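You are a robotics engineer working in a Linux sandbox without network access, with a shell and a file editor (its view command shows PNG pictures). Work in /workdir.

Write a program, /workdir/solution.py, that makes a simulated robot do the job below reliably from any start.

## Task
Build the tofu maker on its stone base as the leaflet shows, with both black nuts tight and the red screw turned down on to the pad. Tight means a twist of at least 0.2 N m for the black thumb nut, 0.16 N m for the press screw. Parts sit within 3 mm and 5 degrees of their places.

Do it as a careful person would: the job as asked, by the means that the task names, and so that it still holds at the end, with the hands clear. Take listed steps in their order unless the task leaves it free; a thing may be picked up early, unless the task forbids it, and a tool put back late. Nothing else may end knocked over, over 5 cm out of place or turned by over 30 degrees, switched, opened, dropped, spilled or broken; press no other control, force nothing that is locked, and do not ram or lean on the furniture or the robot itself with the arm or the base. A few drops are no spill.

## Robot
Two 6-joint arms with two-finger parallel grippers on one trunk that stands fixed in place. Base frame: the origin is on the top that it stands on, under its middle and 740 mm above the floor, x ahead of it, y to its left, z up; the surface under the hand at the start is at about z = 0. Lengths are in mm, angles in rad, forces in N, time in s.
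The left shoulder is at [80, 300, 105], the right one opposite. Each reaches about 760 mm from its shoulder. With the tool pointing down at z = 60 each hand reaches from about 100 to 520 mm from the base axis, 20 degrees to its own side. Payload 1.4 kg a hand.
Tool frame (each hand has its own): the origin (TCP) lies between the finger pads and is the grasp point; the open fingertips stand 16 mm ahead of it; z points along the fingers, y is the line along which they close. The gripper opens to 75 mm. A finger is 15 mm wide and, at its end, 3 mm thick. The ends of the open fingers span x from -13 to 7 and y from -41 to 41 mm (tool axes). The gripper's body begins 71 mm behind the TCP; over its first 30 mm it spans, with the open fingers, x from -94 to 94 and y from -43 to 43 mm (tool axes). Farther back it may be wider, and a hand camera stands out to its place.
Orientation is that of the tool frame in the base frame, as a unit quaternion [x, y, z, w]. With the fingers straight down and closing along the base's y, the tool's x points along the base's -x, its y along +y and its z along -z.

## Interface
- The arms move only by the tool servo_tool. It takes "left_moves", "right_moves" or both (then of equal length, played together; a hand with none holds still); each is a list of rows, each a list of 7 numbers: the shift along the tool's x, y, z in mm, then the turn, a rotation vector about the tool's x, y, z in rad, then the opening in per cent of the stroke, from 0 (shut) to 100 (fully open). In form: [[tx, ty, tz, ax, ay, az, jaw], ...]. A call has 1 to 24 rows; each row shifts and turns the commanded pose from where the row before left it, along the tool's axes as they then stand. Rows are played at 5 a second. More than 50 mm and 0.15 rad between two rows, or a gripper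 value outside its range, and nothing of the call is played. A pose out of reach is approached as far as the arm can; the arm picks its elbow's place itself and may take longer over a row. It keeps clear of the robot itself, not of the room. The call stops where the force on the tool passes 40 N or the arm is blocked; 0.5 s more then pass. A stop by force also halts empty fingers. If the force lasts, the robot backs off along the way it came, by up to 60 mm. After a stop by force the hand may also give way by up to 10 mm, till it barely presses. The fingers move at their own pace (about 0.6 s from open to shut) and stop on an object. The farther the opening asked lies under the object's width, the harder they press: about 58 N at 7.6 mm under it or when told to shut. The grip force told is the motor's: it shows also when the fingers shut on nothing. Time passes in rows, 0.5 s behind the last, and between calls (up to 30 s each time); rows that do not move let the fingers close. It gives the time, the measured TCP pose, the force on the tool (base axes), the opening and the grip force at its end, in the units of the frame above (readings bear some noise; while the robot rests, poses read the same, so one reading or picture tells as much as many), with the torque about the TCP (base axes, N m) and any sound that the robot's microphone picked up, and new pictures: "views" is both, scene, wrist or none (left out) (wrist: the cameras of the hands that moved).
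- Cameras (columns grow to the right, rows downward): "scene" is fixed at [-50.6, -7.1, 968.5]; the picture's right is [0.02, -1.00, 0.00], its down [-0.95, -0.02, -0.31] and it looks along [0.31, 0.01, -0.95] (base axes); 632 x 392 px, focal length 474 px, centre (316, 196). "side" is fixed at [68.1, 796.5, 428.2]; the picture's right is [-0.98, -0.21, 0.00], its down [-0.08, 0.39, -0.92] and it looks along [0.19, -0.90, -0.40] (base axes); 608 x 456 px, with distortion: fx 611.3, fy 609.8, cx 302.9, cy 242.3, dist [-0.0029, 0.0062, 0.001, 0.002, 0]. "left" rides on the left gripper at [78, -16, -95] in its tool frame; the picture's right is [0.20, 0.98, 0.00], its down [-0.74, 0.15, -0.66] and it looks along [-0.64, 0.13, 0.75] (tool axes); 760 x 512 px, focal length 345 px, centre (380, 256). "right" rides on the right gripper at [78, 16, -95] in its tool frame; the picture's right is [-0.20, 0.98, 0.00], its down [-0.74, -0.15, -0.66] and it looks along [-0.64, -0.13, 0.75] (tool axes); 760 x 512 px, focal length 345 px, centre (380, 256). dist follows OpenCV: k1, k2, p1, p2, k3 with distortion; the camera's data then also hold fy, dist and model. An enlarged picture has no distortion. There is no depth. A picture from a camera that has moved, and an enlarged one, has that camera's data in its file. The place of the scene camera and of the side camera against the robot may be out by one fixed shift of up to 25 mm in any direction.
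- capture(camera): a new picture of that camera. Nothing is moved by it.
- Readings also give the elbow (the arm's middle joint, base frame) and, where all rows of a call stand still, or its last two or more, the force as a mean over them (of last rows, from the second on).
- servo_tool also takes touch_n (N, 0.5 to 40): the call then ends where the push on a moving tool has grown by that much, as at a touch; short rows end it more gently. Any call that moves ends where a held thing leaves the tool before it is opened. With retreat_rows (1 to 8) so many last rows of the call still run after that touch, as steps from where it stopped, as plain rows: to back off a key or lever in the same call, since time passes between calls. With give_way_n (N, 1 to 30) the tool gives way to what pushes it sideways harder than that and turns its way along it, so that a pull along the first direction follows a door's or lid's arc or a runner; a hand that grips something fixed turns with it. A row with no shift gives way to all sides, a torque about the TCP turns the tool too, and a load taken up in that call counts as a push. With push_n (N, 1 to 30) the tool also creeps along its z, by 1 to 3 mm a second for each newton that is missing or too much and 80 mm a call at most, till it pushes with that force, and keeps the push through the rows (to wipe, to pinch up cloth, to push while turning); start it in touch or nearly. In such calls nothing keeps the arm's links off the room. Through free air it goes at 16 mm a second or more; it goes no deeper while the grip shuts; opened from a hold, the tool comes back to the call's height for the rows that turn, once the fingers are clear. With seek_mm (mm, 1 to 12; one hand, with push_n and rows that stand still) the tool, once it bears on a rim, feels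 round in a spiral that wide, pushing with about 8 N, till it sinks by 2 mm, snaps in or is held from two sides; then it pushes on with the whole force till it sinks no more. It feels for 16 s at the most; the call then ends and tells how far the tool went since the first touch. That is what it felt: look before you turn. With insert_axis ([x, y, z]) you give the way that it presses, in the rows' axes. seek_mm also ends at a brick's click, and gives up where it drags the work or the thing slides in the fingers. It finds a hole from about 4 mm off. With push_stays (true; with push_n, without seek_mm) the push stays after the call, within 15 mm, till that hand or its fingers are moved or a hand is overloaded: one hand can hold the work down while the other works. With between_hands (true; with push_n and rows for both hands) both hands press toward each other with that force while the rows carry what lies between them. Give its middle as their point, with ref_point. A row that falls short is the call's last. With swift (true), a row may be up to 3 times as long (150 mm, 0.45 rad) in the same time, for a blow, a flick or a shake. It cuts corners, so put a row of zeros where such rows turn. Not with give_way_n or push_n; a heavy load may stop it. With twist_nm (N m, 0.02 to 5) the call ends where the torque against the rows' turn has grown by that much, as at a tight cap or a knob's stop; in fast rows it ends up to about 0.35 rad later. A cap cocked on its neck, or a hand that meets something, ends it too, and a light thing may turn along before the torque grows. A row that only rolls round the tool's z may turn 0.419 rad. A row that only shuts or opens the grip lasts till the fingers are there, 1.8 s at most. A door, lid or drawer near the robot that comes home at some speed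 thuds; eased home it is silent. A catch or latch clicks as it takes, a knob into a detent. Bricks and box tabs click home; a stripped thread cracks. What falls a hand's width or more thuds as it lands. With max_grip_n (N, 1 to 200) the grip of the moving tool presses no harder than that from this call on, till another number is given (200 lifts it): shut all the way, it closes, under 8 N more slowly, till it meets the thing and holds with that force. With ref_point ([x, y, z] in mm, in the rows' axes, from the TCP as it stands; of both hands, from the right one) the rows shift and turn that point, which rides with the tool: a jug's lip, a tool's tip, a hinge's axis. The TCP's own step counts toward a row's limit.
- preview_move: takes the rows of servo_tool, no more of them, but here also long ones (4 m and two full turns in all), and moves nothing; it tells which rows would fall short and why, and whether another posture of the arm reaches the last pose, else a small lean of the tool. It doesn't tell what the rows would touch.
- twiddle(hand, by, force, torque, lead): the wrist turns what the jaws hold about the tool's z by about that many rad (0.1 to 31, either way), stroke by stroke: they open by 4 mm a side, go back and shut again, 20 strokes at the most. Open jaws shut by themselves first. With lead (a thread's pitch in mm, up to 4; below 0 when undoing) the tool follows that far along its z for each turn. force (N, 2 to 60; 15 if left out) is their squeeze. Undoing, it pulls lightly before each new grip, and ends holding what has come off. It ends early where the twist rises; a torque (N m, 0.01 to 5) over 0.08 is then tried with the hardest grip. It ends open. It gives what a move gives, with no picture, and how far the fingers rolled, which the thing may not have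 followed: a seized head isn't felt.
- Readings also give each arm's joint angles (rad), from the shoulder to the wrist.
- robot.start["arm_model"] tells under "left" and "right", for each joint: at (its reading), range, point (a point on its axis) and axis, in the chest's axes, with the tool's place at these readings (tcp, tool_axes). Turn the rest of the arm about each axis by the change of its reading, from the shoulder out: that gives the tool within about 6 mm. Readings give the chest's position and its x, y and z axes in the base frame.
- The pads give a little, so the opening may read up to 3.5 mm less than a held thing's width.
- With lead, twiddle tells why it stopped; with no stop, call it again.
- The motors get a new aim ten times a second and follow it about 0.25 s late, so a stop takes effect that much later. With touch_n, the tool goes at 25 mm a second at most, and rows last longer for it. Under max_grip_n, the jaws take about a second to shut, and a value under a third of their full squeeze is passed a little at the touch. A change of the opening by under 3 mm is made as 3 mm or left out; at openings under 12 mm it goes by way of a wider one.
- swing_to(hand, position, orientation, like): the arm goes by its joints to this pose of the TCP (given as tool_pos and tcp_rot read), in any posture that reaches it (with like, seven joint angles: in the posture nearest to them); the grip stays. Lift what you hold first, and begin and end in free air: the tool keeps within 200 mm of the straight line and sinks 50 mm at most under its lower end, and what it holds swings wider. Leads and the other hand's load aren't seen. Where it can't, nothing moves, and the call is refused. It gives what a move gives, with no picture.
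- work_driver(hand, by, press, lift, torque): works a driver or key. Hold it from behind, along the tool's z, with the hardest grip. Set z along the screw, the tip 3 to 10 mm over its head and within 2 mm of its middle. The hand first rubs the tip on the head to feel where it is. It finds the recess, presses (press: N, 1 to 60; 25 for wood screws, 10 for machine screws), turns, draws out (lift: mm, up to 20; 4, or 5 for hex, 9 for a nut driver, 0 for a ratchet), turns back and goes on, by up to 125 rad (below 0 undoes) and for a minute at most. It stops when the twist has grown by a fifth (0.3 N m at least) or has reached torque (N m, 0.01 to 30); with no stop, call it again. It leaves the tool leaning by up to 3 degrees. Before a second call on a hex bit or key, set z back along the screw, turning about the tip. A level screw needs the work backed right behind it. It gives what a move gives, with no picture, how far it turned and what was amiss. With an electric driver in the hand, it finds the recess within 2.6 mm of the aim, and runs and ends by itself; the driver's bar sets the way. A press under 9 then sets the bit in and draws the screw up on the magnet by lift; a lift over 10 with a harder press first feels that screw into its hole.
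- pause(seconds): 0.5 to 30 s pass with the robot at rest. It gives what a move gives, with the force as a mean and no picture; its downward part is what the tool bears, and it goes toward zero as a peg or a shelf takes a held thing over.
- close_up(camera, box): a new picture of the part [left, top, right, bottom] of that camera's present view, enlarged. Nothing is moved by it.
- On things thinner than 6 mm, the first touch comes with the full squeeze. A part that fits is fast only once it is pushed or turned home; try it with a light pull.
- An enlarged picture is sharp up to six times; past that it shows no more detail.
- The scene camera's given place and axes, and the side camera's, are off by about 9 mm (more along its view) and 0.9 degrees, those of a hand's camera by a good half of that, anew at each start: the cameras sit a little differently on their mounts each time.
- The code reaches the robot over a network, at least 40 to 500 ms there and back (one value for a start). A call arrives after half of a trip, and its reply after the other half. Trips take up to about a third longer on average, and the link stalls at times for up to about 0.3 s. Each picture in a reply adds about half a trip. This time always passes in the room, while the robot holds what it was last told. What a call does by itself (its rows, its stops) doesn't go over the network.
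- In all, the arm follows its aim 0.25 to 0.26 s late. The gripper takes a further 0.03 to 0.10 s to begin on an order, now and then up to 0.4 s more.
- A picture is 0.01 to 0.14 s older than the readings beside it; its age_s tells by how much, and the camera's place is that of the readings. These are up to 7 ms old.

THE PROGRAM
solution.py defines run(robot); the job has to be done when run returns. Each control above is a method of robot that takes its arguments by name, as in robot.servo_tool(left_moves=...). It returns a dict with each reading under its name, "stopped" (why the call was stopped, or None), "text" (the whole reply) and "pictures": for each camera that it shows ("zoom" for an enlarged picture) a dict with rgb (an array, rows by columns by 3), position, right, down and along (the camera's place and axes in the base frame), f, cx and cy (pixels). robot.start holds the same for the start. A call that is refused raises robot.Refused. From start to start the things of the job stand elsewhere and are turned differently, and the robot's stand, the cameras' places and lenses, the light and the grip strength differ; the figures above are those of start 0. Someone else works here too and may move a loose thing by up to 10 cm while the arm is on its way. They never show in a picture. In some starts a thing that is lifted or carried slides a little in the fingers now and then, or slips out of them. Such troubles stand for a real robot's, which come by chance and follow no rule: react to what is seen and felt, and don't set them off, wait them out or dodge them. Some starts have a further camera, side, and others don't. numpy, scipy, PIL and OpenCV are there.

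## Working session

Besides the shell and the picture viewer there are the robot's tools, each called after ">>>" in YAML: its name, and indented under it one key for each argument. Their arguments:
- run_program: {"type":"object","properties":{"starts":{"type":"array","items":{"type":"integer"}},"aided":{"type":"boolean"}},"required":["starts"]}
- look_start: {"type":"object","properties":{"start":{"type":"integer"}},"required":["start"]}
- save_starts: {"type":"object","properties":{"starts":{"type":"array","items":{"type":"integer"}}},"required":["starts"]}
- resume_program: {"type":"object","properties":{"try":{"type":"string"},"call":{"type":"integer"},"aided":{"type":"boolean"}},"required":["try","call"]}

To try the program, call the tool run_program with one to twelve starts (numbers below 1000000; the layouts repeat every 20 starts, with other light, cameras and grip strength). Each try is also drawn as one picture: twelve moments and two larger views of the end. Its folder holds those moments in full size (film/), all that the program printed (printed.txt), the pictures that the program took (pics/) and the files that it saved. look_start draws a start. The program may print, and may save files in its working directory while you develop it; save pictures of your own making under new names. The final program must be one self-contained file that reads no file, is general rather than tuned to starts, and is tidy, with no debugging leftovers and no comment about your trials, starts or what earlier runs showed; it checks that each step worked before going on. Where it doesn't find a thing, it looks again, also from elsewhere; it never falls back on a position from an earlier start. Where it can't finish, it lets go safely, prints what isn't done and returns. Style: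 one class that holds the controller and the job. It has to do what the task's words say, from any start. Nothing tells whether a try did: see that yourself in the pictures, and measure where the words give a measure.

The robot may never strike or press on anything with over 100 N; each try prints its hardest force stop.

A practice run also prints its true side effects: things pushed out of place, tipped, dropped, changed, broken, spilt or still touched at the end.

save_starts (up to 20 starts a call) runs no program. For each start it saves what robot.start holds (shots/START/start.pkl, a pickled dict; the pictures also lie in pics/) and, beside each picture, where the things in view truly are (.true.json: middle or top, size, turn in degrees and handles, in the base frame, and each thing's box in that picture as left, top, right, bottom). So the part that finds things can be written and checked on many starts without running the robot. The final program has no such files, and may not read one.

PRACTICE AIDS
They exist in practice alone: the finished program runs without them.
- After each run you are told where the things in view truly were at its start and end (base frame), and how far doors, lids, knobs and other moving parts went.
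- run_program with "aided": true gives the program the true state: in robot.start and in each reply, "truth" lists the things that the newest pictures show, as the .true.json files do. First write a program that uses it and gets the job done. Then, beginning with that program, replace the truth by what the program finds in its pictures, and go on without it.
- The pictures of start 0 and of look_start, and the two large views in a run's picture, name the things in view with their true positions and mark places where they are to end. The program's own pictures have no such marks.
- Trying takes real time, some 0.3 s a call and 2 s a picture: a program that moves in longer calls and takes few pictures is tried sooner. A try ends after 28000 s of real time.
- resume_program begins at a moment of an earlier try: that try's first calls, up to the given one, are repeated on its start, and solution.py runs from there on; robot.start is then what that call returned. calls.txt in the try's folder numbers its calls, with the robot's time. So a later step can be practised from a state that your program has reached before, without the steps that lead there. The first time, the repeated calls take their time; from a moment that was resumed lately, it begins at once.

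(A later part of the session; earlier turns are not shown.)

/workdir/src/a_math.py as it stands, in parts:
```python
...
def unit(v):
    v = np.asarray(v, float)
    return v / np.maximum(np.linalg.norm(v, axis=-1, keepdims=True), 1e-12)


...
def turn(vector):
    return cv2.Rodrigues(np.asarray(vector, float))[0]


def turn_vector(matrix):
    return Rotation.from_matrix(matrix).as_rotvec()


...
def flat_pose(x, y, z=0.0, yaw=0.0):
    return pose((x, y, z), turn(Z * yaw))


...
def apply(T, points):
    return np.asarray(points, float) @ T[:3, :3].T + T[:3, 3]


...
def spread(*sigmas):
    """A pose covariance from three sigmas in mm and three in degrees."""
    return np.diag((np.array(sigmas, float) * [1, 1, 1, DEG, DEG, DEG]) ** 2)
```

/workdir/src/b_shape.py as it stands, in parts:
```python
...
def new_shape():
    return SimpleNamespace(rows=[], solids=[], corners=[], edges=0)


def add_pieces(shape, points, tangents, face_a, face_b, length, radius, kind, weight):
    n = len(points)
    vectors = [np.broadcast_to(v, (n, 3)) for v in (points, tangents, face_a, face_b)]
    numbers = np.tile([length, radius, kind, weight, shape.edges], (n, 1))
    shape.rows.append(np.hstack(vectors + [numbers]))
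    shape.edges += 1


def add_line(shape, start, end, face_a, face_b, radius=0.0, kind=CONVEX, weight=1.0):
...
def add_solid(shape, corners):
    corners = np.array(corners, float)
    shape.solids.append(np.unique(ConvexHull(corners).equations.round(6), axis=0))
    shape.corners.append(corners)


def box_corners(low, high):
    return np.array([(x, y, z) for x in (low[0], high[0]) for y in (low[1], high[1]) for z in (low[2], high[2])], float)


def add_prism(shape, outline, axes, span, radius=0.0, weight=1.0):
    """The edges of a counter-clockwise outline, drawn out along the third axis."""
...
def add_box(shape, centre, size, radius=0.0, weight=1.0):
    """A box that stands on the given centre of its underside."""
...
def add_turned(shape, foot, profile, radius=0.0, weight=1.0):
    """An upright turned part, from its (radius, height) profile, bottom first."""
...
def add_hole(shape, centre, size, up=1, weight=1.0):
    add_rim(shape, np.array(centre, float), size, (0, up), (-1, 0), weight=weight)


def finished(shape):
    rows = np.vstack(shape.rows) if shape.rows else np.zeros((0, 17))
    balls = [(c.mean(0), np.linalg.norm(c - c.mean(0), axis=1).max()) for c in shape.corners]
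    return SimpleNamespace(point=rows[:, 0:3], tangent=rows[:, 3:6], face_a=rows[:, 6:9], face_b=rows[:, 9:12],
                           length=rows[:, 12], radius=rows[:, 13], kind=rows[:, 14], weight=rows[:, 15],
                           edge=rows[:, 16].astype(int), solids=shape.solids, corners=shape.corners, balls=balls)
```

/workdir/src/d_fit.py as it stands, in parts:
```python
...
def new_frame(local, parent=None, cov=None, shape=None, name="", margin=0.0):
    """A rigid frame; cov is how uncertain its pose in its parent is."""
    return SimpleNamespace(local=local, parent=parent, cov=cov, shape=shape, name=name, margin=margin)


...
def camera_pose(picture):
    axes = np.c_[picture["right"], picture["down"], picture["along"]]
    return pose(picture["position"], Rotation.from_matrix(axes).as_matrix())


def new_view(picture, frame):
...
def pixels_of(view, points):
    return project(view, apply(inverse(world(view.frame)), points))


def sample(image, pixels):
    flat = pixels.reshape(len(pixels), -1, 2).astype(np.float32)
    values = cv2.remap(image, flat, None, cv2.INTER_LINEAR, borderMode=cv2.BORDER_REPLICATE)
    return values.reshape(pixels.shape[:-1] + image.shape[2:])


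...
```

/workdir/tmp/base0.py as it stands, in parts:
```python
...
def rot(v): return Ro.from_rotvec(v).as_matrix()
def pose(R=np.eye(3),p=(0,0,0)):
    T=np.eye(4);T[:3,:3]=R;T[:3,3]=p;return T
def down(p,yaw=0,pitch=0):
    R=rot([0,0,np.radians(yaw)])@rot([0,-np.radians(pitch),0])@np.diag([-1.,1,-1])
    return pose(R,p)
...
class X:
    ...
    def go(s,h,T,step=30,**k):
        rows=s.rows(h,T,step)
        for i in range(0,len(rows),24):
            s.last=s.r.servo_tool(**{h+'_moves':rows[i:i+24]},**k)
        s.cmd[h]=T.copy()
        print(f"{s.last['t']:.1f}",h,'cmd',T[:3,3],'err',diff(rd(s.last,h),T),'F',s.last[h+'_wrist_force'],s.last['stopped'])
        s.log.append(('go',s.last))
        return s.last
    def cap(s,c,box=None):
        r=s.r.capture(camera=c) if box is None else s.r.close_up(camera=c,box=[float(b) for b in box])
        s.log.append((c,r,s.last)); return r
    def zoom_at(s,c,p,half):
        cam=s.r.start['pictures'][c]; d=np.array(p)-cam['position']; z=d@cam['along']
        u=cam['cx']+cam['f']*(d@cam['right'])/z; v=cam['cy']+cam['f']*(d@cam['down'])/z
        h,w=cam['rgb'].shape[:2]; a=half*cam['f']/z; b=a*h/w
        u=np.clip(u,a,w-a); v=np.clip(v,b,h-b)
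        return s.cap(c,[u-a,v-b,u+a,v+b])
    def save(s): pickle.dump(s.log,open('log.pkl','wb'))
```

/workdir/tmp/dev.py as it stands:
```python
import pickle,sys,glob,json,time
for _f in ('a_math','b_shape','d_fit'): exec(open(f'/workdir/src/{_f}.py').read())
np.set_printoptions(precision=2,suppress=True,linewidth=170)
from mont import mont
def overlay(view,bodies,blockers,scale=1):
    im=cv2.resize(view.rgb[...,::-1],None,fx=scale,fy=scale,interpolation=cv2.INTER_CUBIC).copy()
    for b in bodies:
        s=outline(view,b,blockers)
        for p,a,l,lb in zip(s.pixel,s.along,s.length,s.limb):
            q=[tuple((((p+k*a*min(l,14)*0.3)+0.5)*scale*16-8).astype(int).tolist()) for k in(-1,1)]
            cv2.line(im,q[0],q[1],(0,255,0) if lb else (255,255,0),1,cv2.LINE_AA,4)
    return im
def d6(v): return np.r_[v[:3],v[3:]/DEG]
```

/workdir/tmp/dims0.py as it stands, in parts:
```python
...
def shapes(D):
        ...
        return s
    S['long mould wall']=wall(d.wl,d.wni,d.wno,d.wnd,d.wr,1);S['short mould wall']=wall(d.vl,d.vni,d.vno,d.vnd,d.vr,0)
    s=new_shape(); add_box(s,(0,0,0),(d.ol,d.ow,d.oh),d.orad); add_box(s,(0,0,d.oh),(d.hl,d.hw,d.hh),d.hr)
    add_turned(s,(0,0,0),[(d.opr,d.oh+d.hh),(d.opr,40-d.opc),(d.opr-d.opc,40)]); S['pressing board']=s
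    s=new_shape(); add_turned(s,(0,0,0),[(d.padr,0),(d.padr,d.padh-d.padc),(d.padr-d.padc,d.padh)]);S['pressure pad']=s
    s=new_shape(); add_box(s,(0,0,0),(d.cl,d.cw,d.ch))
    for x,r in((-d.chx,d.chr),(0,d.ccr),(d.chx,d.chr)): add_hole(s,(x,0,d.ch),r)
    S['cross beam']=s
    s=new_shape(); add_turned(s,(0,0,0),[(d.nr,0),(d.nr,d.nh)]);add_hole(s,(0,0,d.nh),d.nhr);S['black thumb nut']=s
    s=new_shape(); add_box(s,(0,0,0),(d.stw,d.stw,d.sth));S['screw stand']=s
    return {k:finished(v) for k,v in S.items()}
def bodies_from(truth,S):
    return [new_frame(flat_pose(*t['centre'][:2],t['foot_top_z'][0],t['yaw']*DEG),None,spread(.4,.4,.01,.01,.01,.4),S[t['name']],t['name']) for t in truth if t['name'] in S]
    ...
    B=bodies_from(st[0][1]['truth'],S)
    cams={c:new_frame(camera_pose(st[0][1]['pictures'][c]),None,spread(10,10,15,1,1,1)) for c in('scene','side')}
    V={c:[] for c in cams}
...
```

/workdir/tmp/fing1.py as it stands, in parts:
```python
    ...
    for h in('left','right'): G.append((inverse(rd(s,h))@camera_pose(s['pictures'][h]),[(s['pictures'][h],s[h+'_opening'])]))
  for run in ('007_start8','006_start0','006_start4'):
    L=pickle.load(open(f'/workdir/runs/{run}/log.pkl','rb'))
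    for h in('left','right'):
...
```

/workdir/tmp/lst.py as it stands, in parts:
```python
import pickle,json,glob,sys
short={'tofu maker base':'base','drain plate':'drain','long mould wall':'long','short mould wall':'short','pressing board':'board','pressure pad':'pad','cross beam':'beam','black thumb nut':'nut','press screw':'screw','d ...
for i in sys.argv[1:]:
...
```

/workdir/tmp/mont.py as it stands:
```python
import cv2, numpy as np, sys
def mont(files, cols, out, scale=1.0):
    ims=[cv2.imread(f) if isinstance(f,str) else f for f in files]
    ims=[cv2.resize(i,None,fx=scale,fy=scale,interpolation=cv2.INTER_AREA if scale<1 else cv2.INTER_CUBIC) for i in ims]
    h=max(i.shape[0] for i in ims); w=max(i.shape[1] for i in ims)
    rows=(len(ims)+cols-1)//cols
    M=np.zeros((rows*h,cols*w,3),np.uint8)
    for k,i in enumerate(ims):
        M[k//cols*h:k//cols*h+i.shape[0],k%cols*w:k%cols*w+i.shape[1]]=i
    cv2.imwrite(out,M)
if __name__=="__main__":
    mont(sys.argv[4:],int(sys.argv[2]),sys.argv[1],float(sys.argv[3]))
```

View /workdir/tmp/a.png

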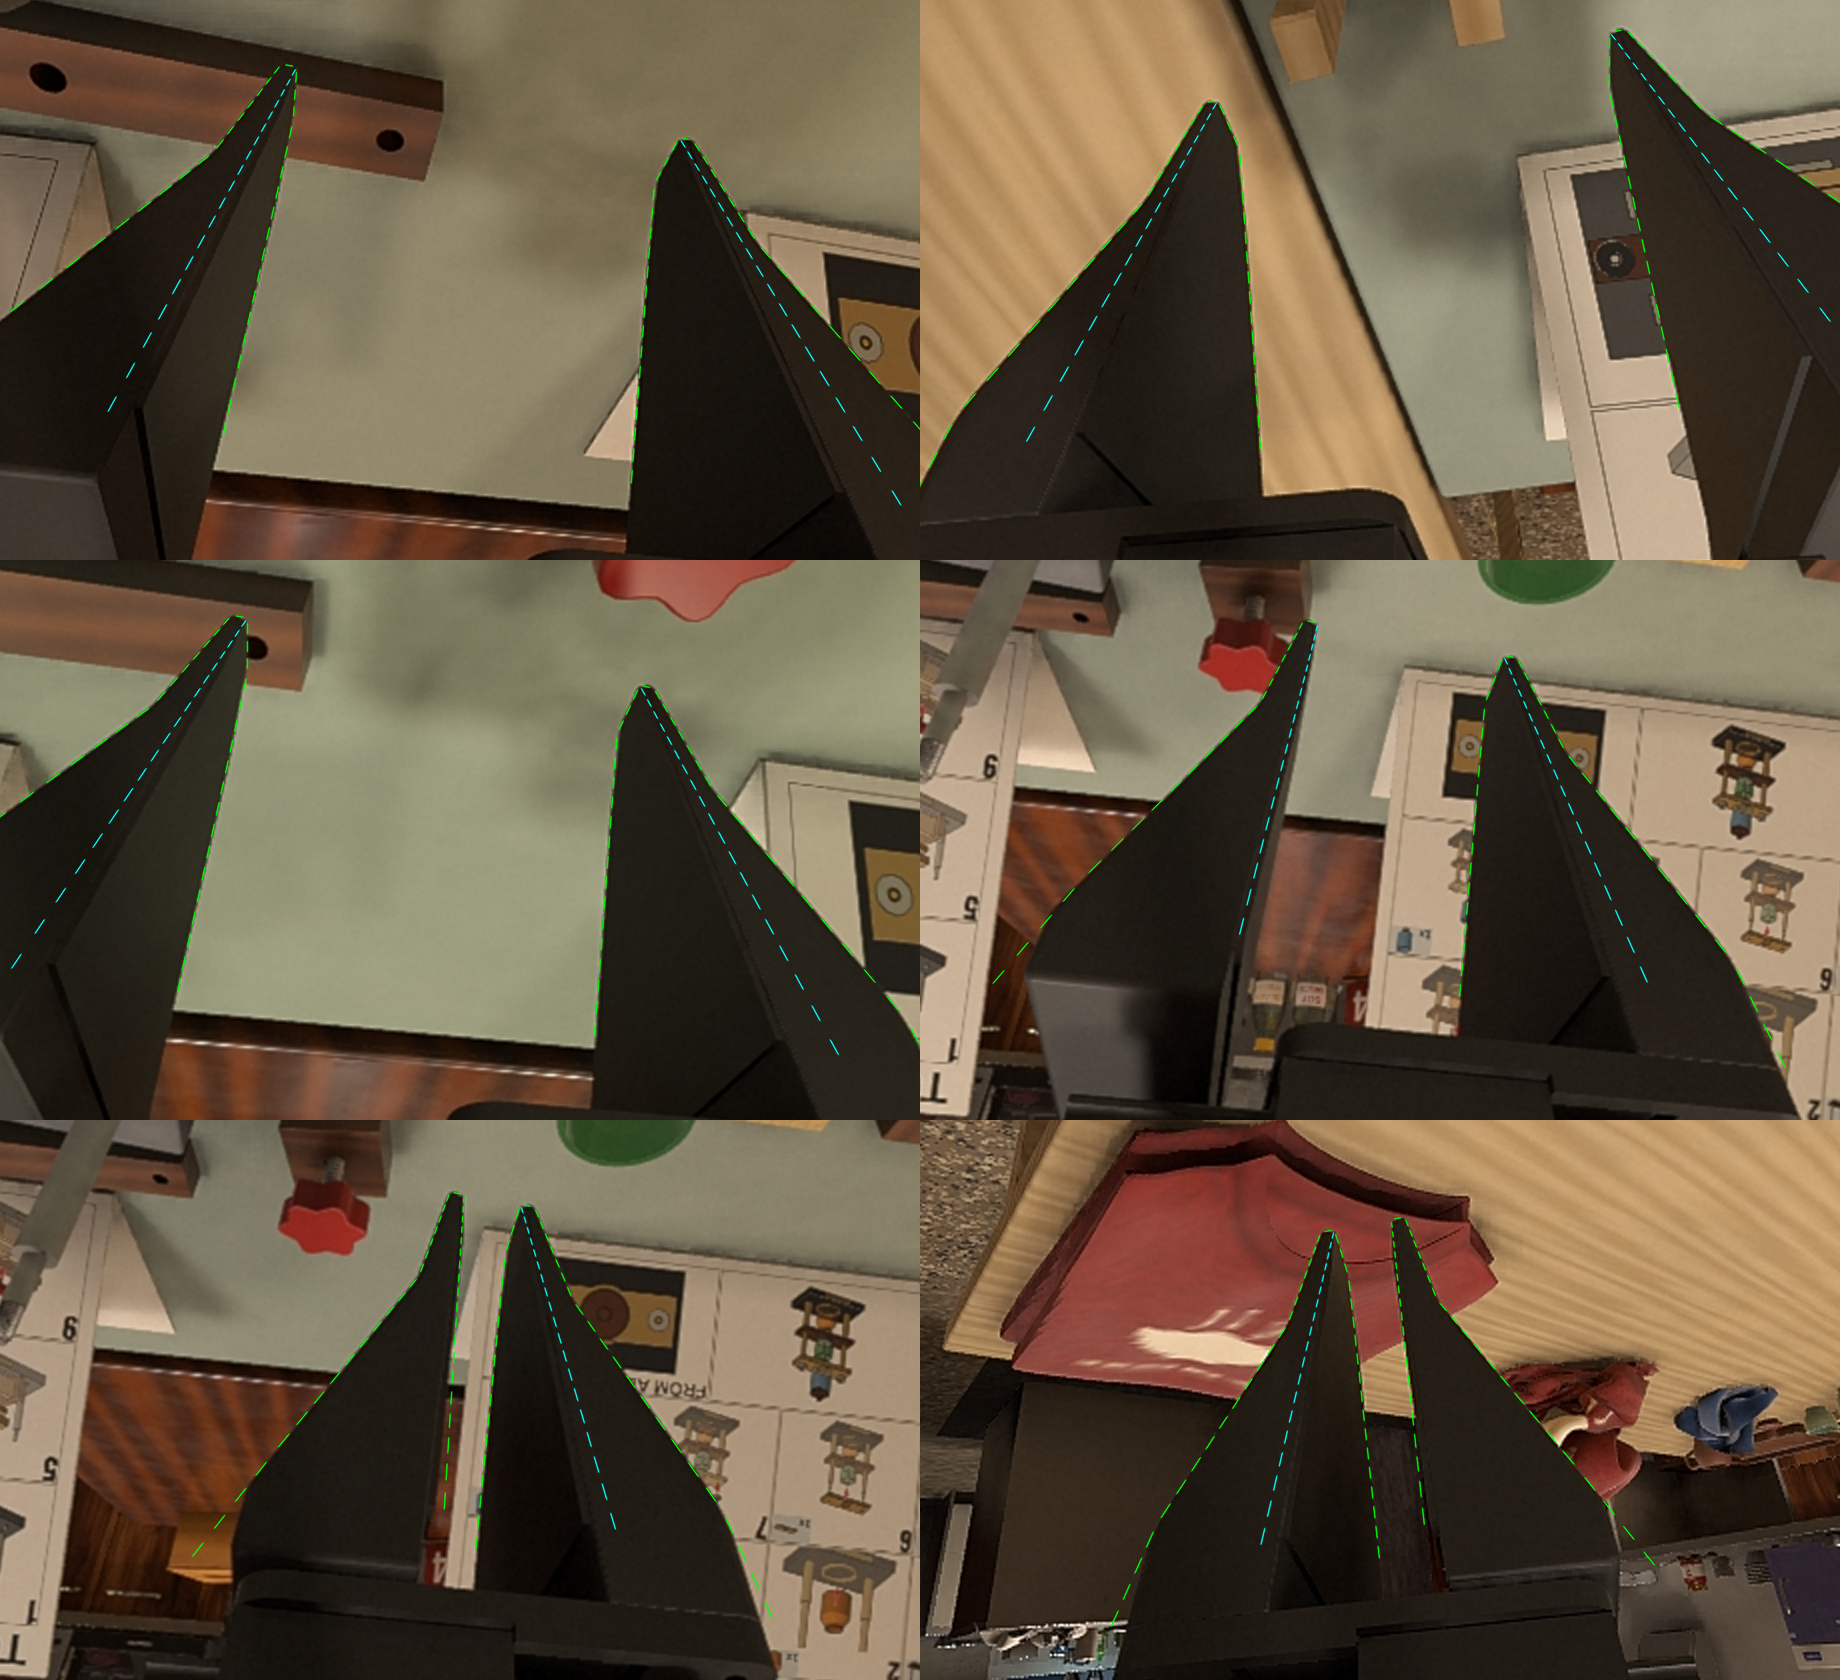

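View /workdir/tmp/b.png

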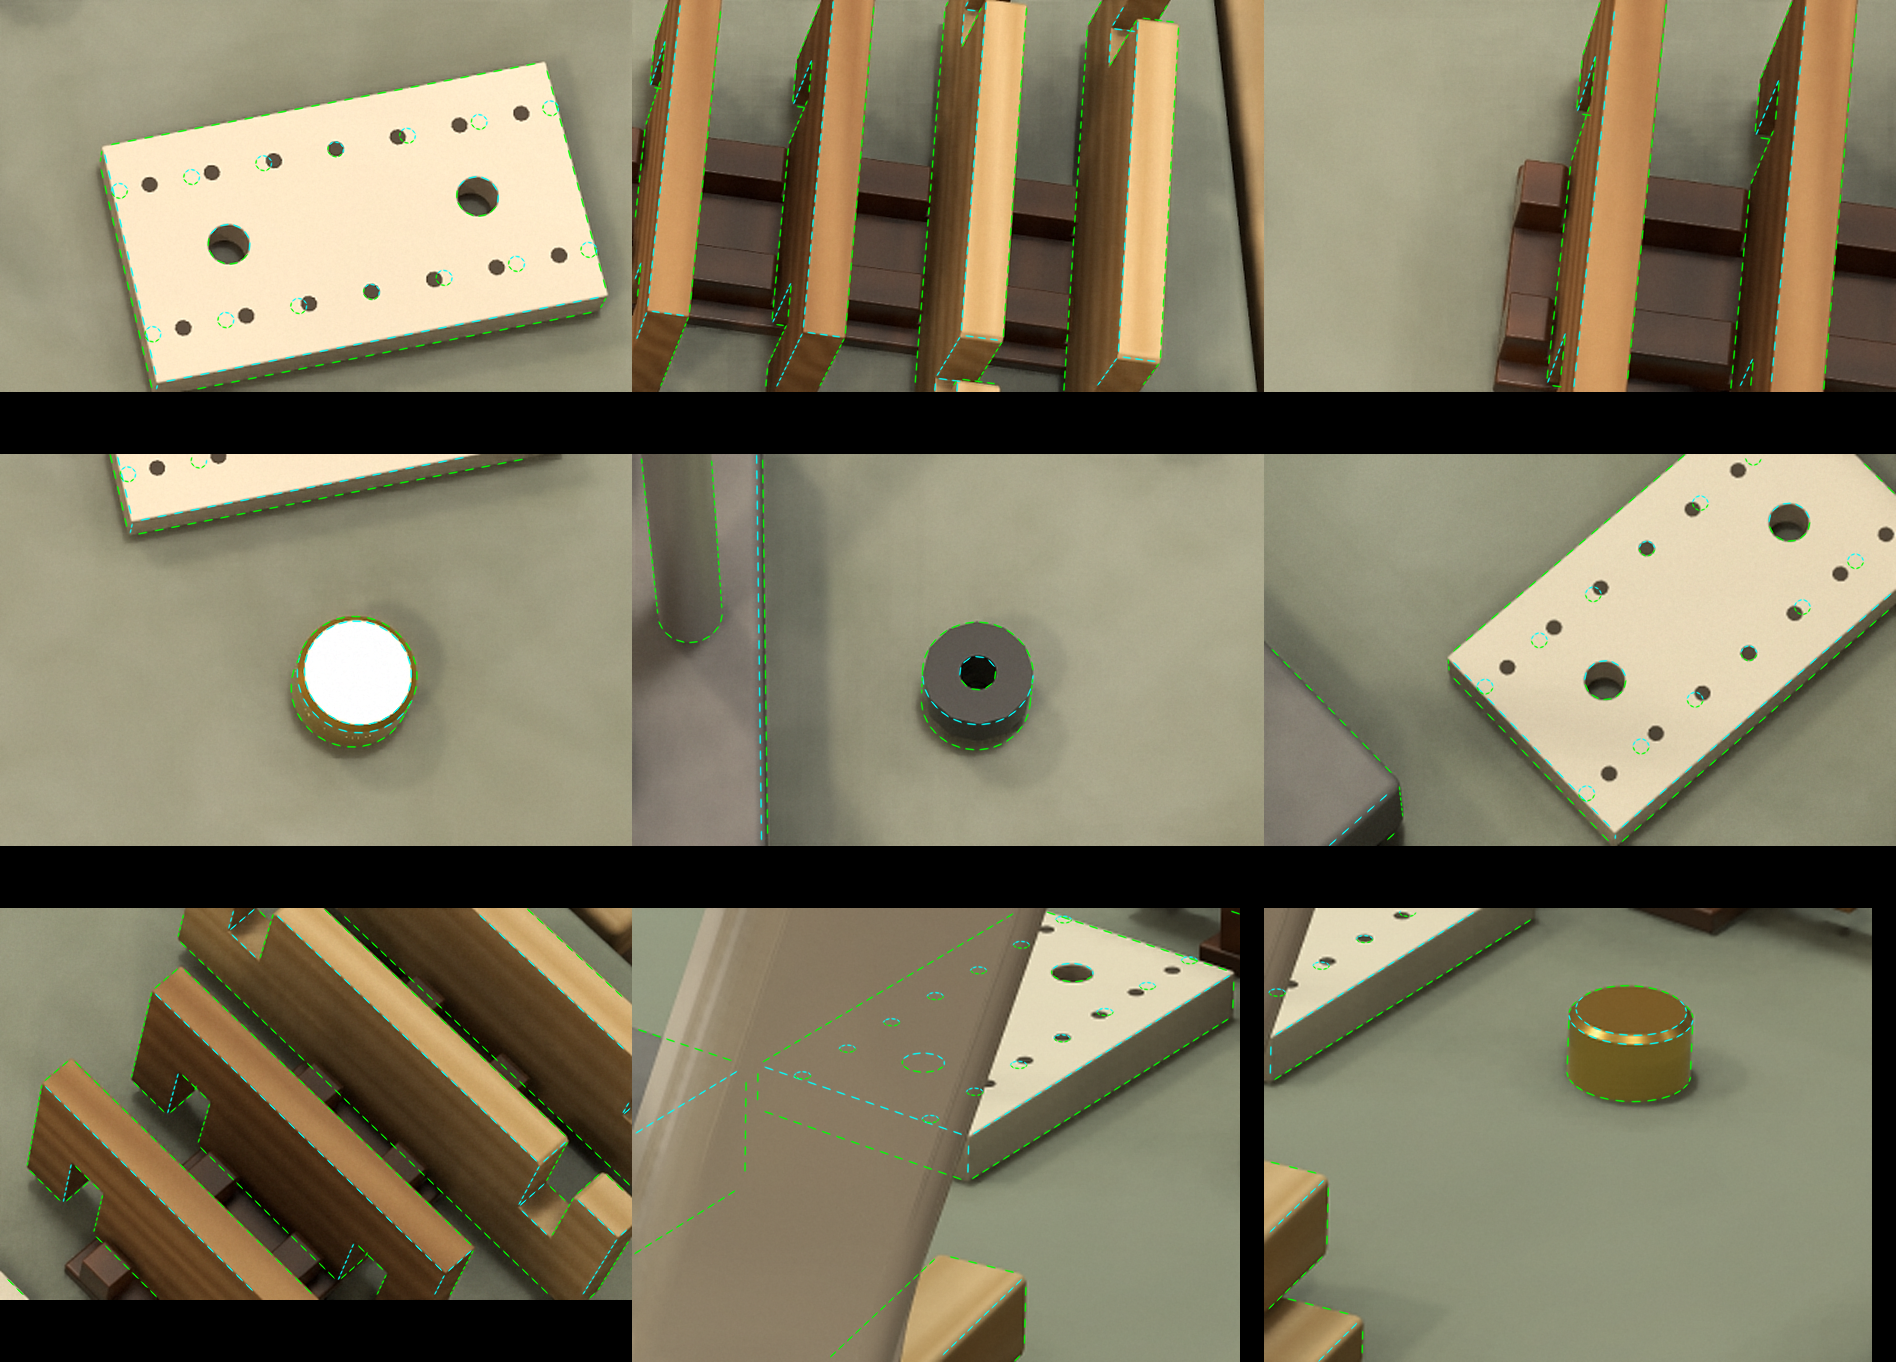

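```bash
cd /workdir/tmp; cat > knob.py <<'E'
from dims0 import *
D=pickle.load(open('D.pkl','rb'));D['dsx']=15;S=shapes(D)
ims=[]
def grid(v,fn,ur,vr,k,g=5):
    u,w=np.meshgrid(np.arange(*ur,1/k),np.arange(*vr,1/k))
    im=sample(v.rgb,pixels_of(v,fn(u,w)))[...,::-1]
    im=(255*(im/255.)**0.6).astype(np.uint8).copy()
    for a in range(ur[0],ur[1],g):
        cv2.line(im,((a-ur[0])*k,0),((a-ur[0])*k,im.shape[0]),(0,160,0) if a else (255,0,0),1)
        if a%(2*g)==0: cv2.putText(im,str(a),((a-ur[0])*k+2,10),0,.35,(255,0,0))
    for a in range(vr[0],vr[1],g):
        cv2.line(im,(0,(a-vr[0])*k),(im.shape[1],(a-vr[0])*k),(0,160,0) if a else (255,0,0),1)
        if a%(2*g)==0: cv2.putText(im,str(a),(0,(a-vr[0])*k-2),0,.35,(255,0,0))
    return im
for run,todo in (('006_start4',[('scene','press screw',76),('side','black thumb nut',None)]),('006_start0',[('scene','press screw',76),('side','press screw',None),('scene','drying rack',20),('side','black thumb nut',None)])):
    st=pickle.load(open(f'/workdir/runs/{run}/log.pkl','rb'));tr=st[0][1]['truth']
    B=bodies_from(tr,S)
    for c,name,z in todo:
        cam=new_frame(camera_pose(st[0][1]['pictures'][c]),None,spread(15,15,20,1,1,1));P=cam.local
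        fit([new_view(st[0][1]['pictures'][c],cam)],B,B,[cam],(8,6,4,3,2,1))
        vs=[new_view(e[1]['pictures']['zoom'],cam) for e in st if e[0]==c and e[2]['t']<17]
        fit(vs,B,B,[cam],(8,6,4,3,2,1),[P])
        t=[t for t in tr if t['name']==name][0];C=np.array(t['centre'])
        v=min(vs,key=lambda v:np.linalg.norm(pixels_of(v,C)-v.size/2))
        T=flat_pose(C[0],C[1],0,t['yaw']*DEG)
        if z and 'rack' in name: ims.append(grid(v,lambda u,w:apply(T,np.stack([w,u,0*u+z],-1)),(-100,100),(-50,50),3,10))
        elif z: ims.append(grid(v,lambda u,w:apply(T,np.stack([u,-w,0*u+z],-1)),(-30,30),(-30,30),10))
        else:
            r=unit(np.cross(C-cam.local[:3,3],Z));print(name,np.degrees(np.arcsin(unit(C-cam.local[:3,3])[2])))
            ims.append(grid(v,lambda u,w:C*[1,1,0]+u[...,None]*r-w[...,None]*Z,(-30,30),(-90,-20) if 'screw' in name else (-30,15),9))
mont(ims,3,'a.png')
E
python3 knob.py
```

```text
black thumb nut -25.678014131548352
press screw -35.27540572215031
black thumb nut -24.731432219754232
```

View /workdir/tmp/a.png

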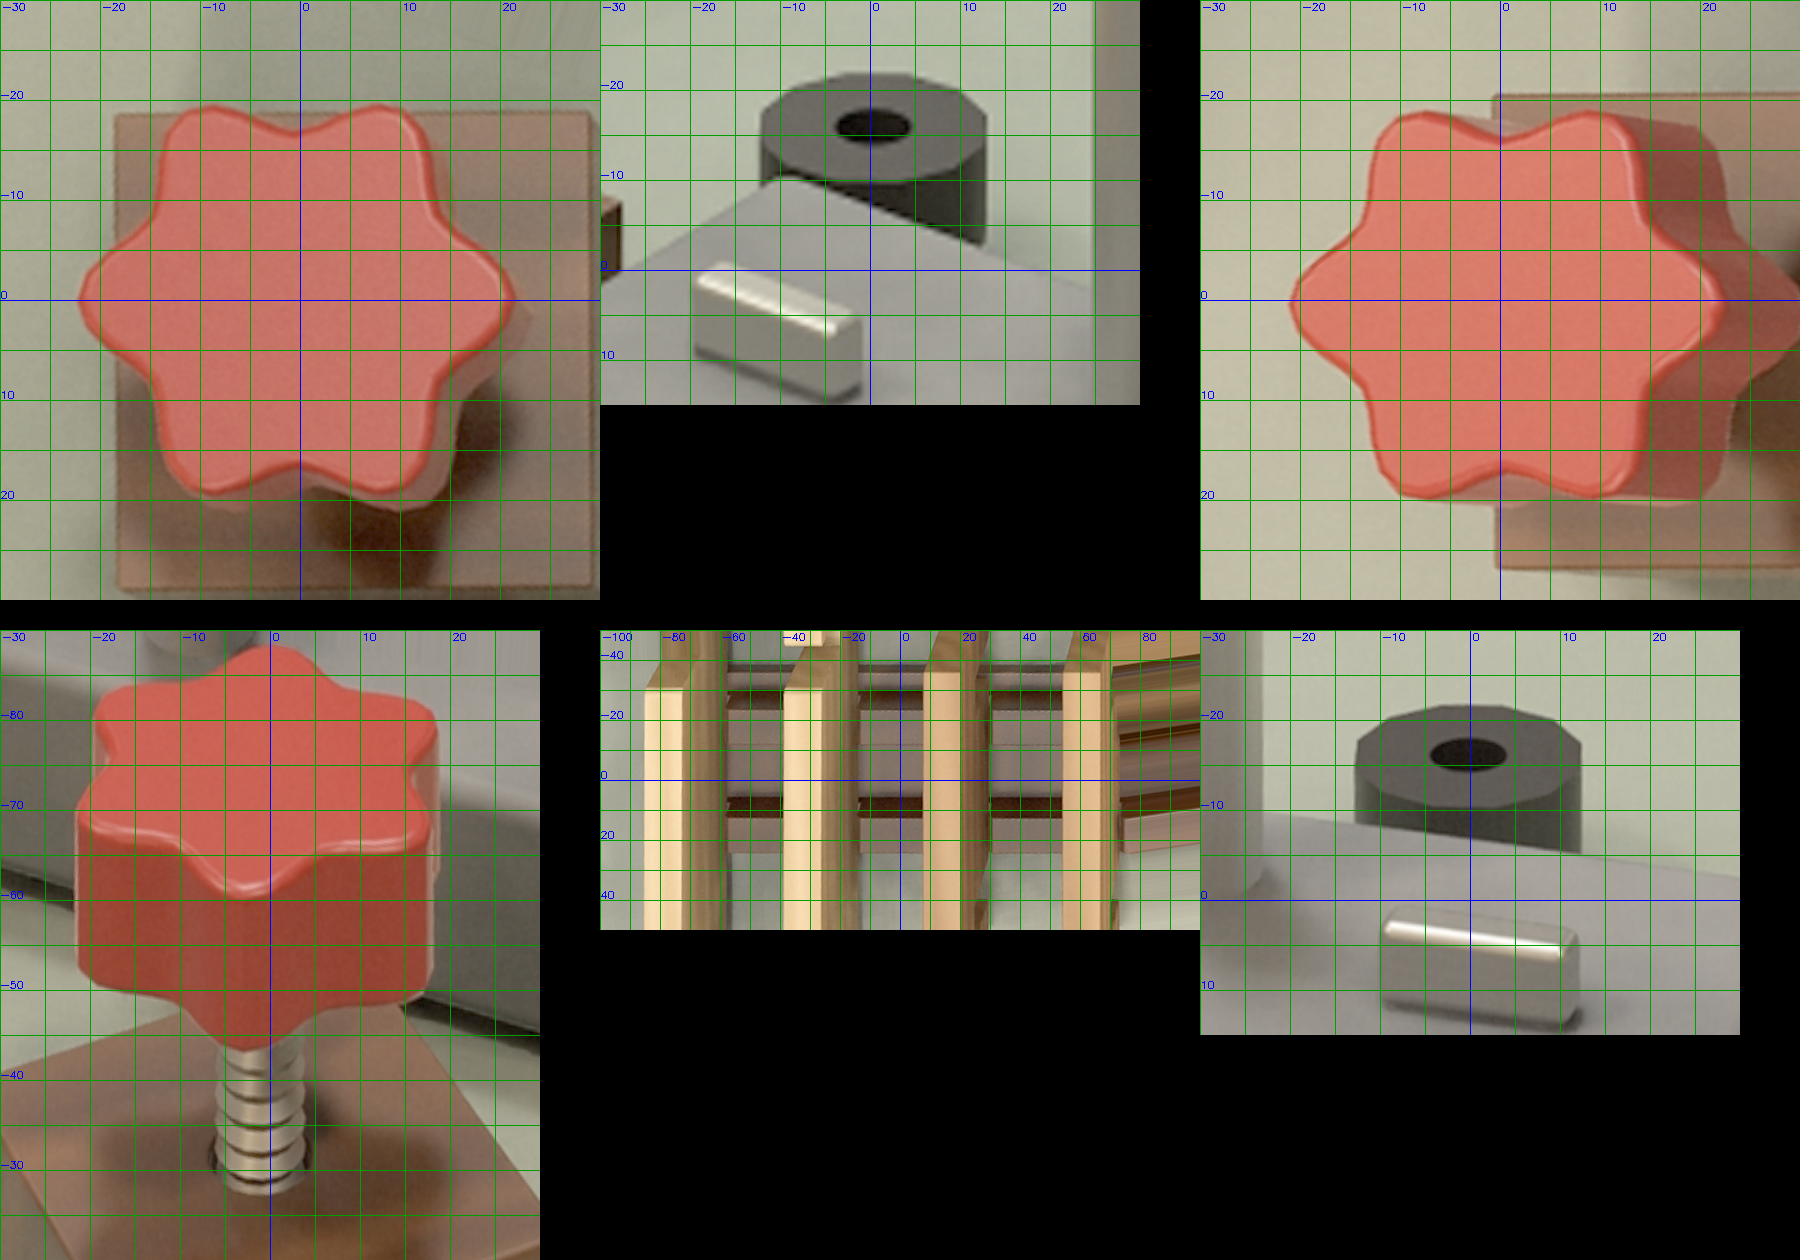

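```bash
cd /workdir
cat > src/c_parts.py <<'E'

# ---------------------------------------------------------------- the kit and the gripper
# Each part's frame lies in the middle of its underside, x along its length.

SLAB_TOP, POST_X, SHOULDER, POST_TOP = 32.0, 108.0, 142.0, 176.0
LONG_WALL_Y, SHORT_WALL_X, WALL_HEIGHT = 37.0, 61.0, 60.0
FINGER_TIP = 16.0


def base_shape():
    s = new_shape()
    add_box(s, (0, 0, 0), (250, 130, SLAB_TOP), 3.0, 0.7)
    for side in (-1, 1):
        add_turned(s, (side * POST_X, 0, 0), [(7.5, SLAB_TOP), (7.5, SHOULDER)])
        add_turned(s, (side * POST_X, 0, 0), [(4, SHOULDER), (4, POST_TOP - 1), (3, POST_TOP)])
        add_turned(s, (side * 30, 0, SLAB_TOP), [(4, 0), (4, 7.5), (2.5, 9)])
        add_box(s, (0, side * 46.7, SLAB_TOP), (90, 5, 7.3), 1.0, 0.6)
        for end in (-1, 1):
            add_box(s, (end * 89, side * LONG_WALL_Y, SLAB_TOP), (5, 20, 7.3), 1.0, 0.6)
    return finished(s)


def plate_shape():
    s = new_shape()
    add_box(s, (0, 0, 0), (108, 60, 12), 0.6)
    for side in (-1, 1):
        add_hole(s, (side * 30, 0, 12), 4.8)
        for k in range(-3, 4):
            add_hole(s, (k * 15, side * 18, 12), 1.8)
    return finished(s)


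def wall_shape(length, notch_x, notches_up):
    end, inner, outer, top, floor = length / 2, notch_x - 6.5, notch_x + 6.5, WALL_HEIGHT, 29.5
    half = [(end, 0), (end, top), (outer, top), (outer, floor), (inner, floor), (inner, top)]
    ring = half + [(-x, z) for x, z in half[::-1]]
    blocks = [(-end, end, 0, floor), (-inner, inner, floor, top), (outer, end, floor, top), (-end, -outer, floor, top)]
    if not notches_up:
        ring = [(x, top - z) for x, z in ring[::-1]]
        blocks = [(a, b, top - high, top - low) for a, b, low, high in blocks]
    s = new_shape()
    add_prism(s, ring, (X, Z, Y), (-6, 6), 0.6)
    for a, b, low, high in blocks:
        add_solid(s, box_corners((a, -6, low), (b, 6, high)))
    return finished(s)


def board_shape():
    s = new_shape()
    add_box(s, (0, 0, 0), (107, 59, 12), 2.0)
    add_box(s, (0, 0, 12), (148, 22, 20), 2.0)
    add_turned(s, (0, 0, 32), [(4, 0), (4, 6.5), (2.5, 8)])
    return finished(s)


def pad_shape():
    s = new_shape()
    add_turned(s, (0, 0, 0), [(14, 0), (14, 14.5), (12.5, 16)])
    return finished(s)


def beam_shape():
    s = new_shape()
    add_box(s, (0, 0, 0), (246, 30, 20))
    for x, size in ((-POST_X, 4.6), (0, 5.3), (POST_X, 4.6)):
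        add_hole(s, (x, 0, 20), size, weight=2.0)
    return finished(s)


def nut_shape():
    s = new_shape()
    add_turned(s, (0, 0, 0), [(9, 0), (9, 4)], weight=0.5)
    add_turned(s, (0, 0, 0), [(12.8, 4), (12.8, 16)])
    add_hole(s, (0, 0, 16), 4.2)
    return finished(s)


def screw_shape():
    s = new_shape()
    add_turned(s, (0, 0, 0), [(4.7, 0), (4.7, 52)], weight=0.7)
    angles = (np.arange(48) + 0.5) * np.pi / 24
    size, rate = 19.25 + 2.6 * np.cos(6 * angles), -15.6 * np.sin(6 * angles)
    out = np.c_[np.cos(angles), np.sin(angles), np.zeros(48)]
    tangent = unit(out * rate[:, None] + np.cross(Z, out) * size[:, None])
    for height, face, radius in ((52, -Z, 0.5), (70, Z, 1.0)):
        add_pieces(s, out * size[:, None] + Z * height, tangent, np.cross(tangent, Z), face, 2.9, radius, CONVEX, 1.0)
    for lobe in range(6):
        axes = turn(Z * lobe * np.pi / 3)
        for side in (X, -X):
            add_line(s, axes @ (17.6, 0, 52), axes @ (17.6, 0, 69), side, side, 4.25, TUBE)
        lump = [(0, -8), (0, 8), (14, -8), (14, 8), (21.5, -1.5), (21.5, 1.5)]
        add_solid(s, [axes @ (x, y, z) for x, y in lump for z in (52, 70)])
    return finished(s)


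def block_shape(size):
    s = new_shape()
    add_box(s, (0, 0, 0), size)
    return finished(s)


def hull_shape(*hulls):
    s = new_shape()
    for corners in hulls:
        add_solid(s, corners)
    return finished(s)


def finger_shape(side):
    """A finger with its pad in the plane y = 0."""
    s = new_shape()
    flip = np.array([1, side, 1])
    tip_in, tip_out, tip_back = (7, 0, FINGER_TIP), (7, 2.8, FINGER_TIP), (-5.6, 0, FINGER_TIP)
    knee, root_out, root_in, heel = (7.2, 7.5, -11), (7.1, 19.8, -40), (13.7, 2.8, -40), (-45.2, 1.8, -30)
    for start, end, faces in ((tip_in, root_in, (X, -Y)), (tip_out, knee, (X, Y)), (knee, root_out, (X, Y)),
                              (tip_in, tip_out, (X, Z)), (tip_in, tip_back, (-Y, Z)), (tip_back, heel, (-Y, Z - X))):
        start, end = flip * start, flip * end
        along = unit(end - start)
        add_line(s, start, end, *(flip * face - along * (flip * face @ along) for face in faces))
    levels = [(16, -6, 7, 0, 3), (-11, -29, 8, 0, 7.5), (-34, -50, 10, 1, 18), (-50, -76, 12, 1, 26), (-71, -94, 14, 1, 33)]
    for pair in zip(levels, levels[1:]):
        add_solid(s, [flip * (x, y, z) for z, back, front, inner, outer in pair
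                      for x in (back, front) for y in (inner, outer)])
    return finished(s)


def palm_shape(side):
    """The gripper's body and its camera; side is the sign of the camera's y."""
    angles = np.arange(8) * np.pi / 4
    motor = [(-44 + 32 * np.cos(a), 32 * np.sin(a), z) for a in angles for z in (-90, -190)]
    return hull_shape(box_corners((-94, -43, -92), (7, 43, -71)), box_corners((-90, -17, -112), (-70, 17, -90)), motor)


SHAPES = {"base": base_shape(), "plate": plate_shape(), "board": board_shape(), "pad": pad_shape(),
          "long wall": wall_shape(170, SHORT_WALL_X, True), "short wall": wall_shape(120, LONG_WALL_Y, False),
          "beam": beam_shape(), "nut": nut_shape(), "screw": screw_shape(), "stand": block_shape((50, 50, 32)),
          "rack": hull_shape(box_corners((-30, -84, 0), (30, 84, 20)))}

E
cat > src/e_arm.py <<'E'

# ---------------------------------------------------------------- arm kinematics

JOINTS = [0, 1, 3, 4, 5, 6]


def new_linkage(start, hand):
    model = start["arm_model"][hand]
    chest = pose(start["chest position"], Rotation.from_matrix(np.array(start["chest axes"]).T).as_matrix())
    tool = pose(model["tcp"], Rotation.from_matrix(np.array(model["tool_axes"]).T).as_matrix())
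    return SimpleNamespace(at=np.array(model["at"])[JOINTS], range=np.array(model["range"])[JOINTS],
                           point=apply(chest, np.array(model["point"])[JOINTS]), tool=chest @ tool,
                           axis=unit(np.array(model["axis"])[JOINTS] @ chest[:3, :3].T))


def forward(linkage, angles):
    """The tool's pose, and a point and the direction of each joint's axis."""
    T, points, axes = np.eye(4), [], []
    for point, axis, change in zip(linkage.point, linkage.axis, angles - linkage.at):
        points.append(T[:3, :3] @ point + T[:3, 3])
        axes.append(T[:3, :3] @ axis)
        R = turn(axis * change)
        T = T @ pose(point - R @ point, R)
    return T @ linkage.tool, np.array(points), np.array(axes)


def gap(A, B):
    """The shift and the turn, along the base's axes, that lead from A to B."""
    return np.r_[B[:3, 3] - A[:3, 3], turn_vector(B[:3, :3] @ A[:3, :3].T)]


def jacobian(T, points, axes):
    return np.vstack([np.cross(axes, T[:3, 3] - points).T, axes.T])


def solve_joints(linkage, goal, angles, margin=0.0):
    """The joint angles nearest to the given ones that reach the goal, or None."""
    scale = np.array([1, 1, 1, 200, 200, 200])
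    for _ in range(30):
        T, points, axes = forward(linkage, angles)
        miss = gap(T, goal) * scale
        if np.abs(miss).max() < 0.05:
            inside = (angles > linkage.range[:, 0] + margin).all() and (angles < linkage.range[:, 1] - margin).all()
            return angles if inside else None
        J = jacobian(T, points, axes) * scale[:, None]
        step = np.linalg.solve(J.T @ J + 10 * np.eye(6), J.T @ miss)
        angles = angles + step * min(1, 0.4 / np.abs(step).max())
    return None


def hand_pose(place, heading, lean=0.0):
    """Fingers down, the hand camera looking toward the heading, the fingers leaning that way (both in rad)."""
    return pose(place, turn(Z * heading) @ turn(-Y * lean) @ np.diag([-1.0, 1, -1]))


def read_pose(reply, hand):
    return pose(reply[hand + "_tool_pos"], Rotation.from_quat(reply[hand + "_tcp_rot"]).as_matrix())


def read_joints(reply, hand):
    return np.array(reply[hand + "_joint angles"])[JOINTS]

E
sed -i "s/for _f in ('a_math','b_shape','d_fit')/for _f in ('a_math','b_shape','c_parts','d_fit','e_arm')/" tmp/dev.py
cat >> tmp/dev.py <<'E'
NAMES={'tofu maker base':'base','drain plate':'plate','long mould wall':'long wall','short mould wall':'short wall','pressing board':'board','pressure pad':'pad','cross beam':'beam','black thumb nut':'nut','press screw':'screw','drying rack':'rack','screw stand':'stand'}
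def truth_bodies(truth):
    return [new_frame(flat_pose(*t['centre'][:2],t['foot_top_z'][0],t['yaw']*DEG),None,spread(.4,.4,.01,.01,.01,.4),SHAPES[NAMES[t['name']]],NAMES[t['name']]) for t in truth if t['name'] in NAMES]
E
cat tmp/base0.py > solution.py; cat >> solution.py <<'E'
def run(robot):
    sys.path.insert(0,'/workdir/tmp'); import kin
    K=kin.Kin(robot.start,'left')
    x=X(robot); rng=np.random.default_rng(1)
    x.go('left',down((400,310,160),0,5))
    x.go('left',down((390,310,230),0,25))
    x.go('right',down((380,-300,200),0,20))
    x.go('right',down((250,-450,200),-40,20))
    x.go('left',down((250,450,230),30,25))
    for p in ((339,141,30),(339,220,30),(339,60,30),(300,-60,0),(180,100,0),(460,130,0)): x.zoom_at('scene',p,130)
    x.go('left',down((250,250,230),-30,25))
    def ok(T):
        A=x.cmd['left']; w=Ro.from_matrix(A[:3,:3].T@T[:3,:3]).as_rotvec()
        for s in np.linspace(0,1,6):
            M=pose(A[:3,:3]@rot(w*s),A[:3,3]*(1-s)+T[:3,3]*s)
            q,e=K.ik(M)
            if e>.1 or (np.abs(q-K.rng.T)<0.06).any(): return False
        return True
    n=0
    while n<36:
        hd=rng.uniform(-110,40); ln=rng.uniform(10,35); d=np.array([np.cos(np.radians(hd)),np.sin(np.radians(hd)),0])
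        p=np.array([338,140,rng.uniform(195,240)])-d*rng.uniform(40,130)+rng.normal(0,20,3)*[1,1,0]
        T=down(p,hd,ln)
        if not ok(T): continue
        x.go('left',T); x.cap('left'); n+=1
    x.go('left',down((250,140,210),-20,22))
    x.go('left',down((200,140,160),0,10)); x.cap('left')
    for z in (130,100,80):
        for hd,ln in ((0,0),(0,20),(-30,10),(20,10)):
            x.go('left',down((180,120,z),hd,ln)); x.cap('left')
    x.go('left',down((220,140,140),0,5)); x.go('left',down((300,140,140),0,5)); x.cap('left')
    T=x.cmd['left'].copy()
    for ax in (1,0,2):
        for sg in (1,-1,-1,1):
            for i in range(3):
                T=T.copy(); T[ax,3]+=sg*2.0; x.go('left',T); x.cap('left')
    x.save()
E
```

```text
(no output)
```

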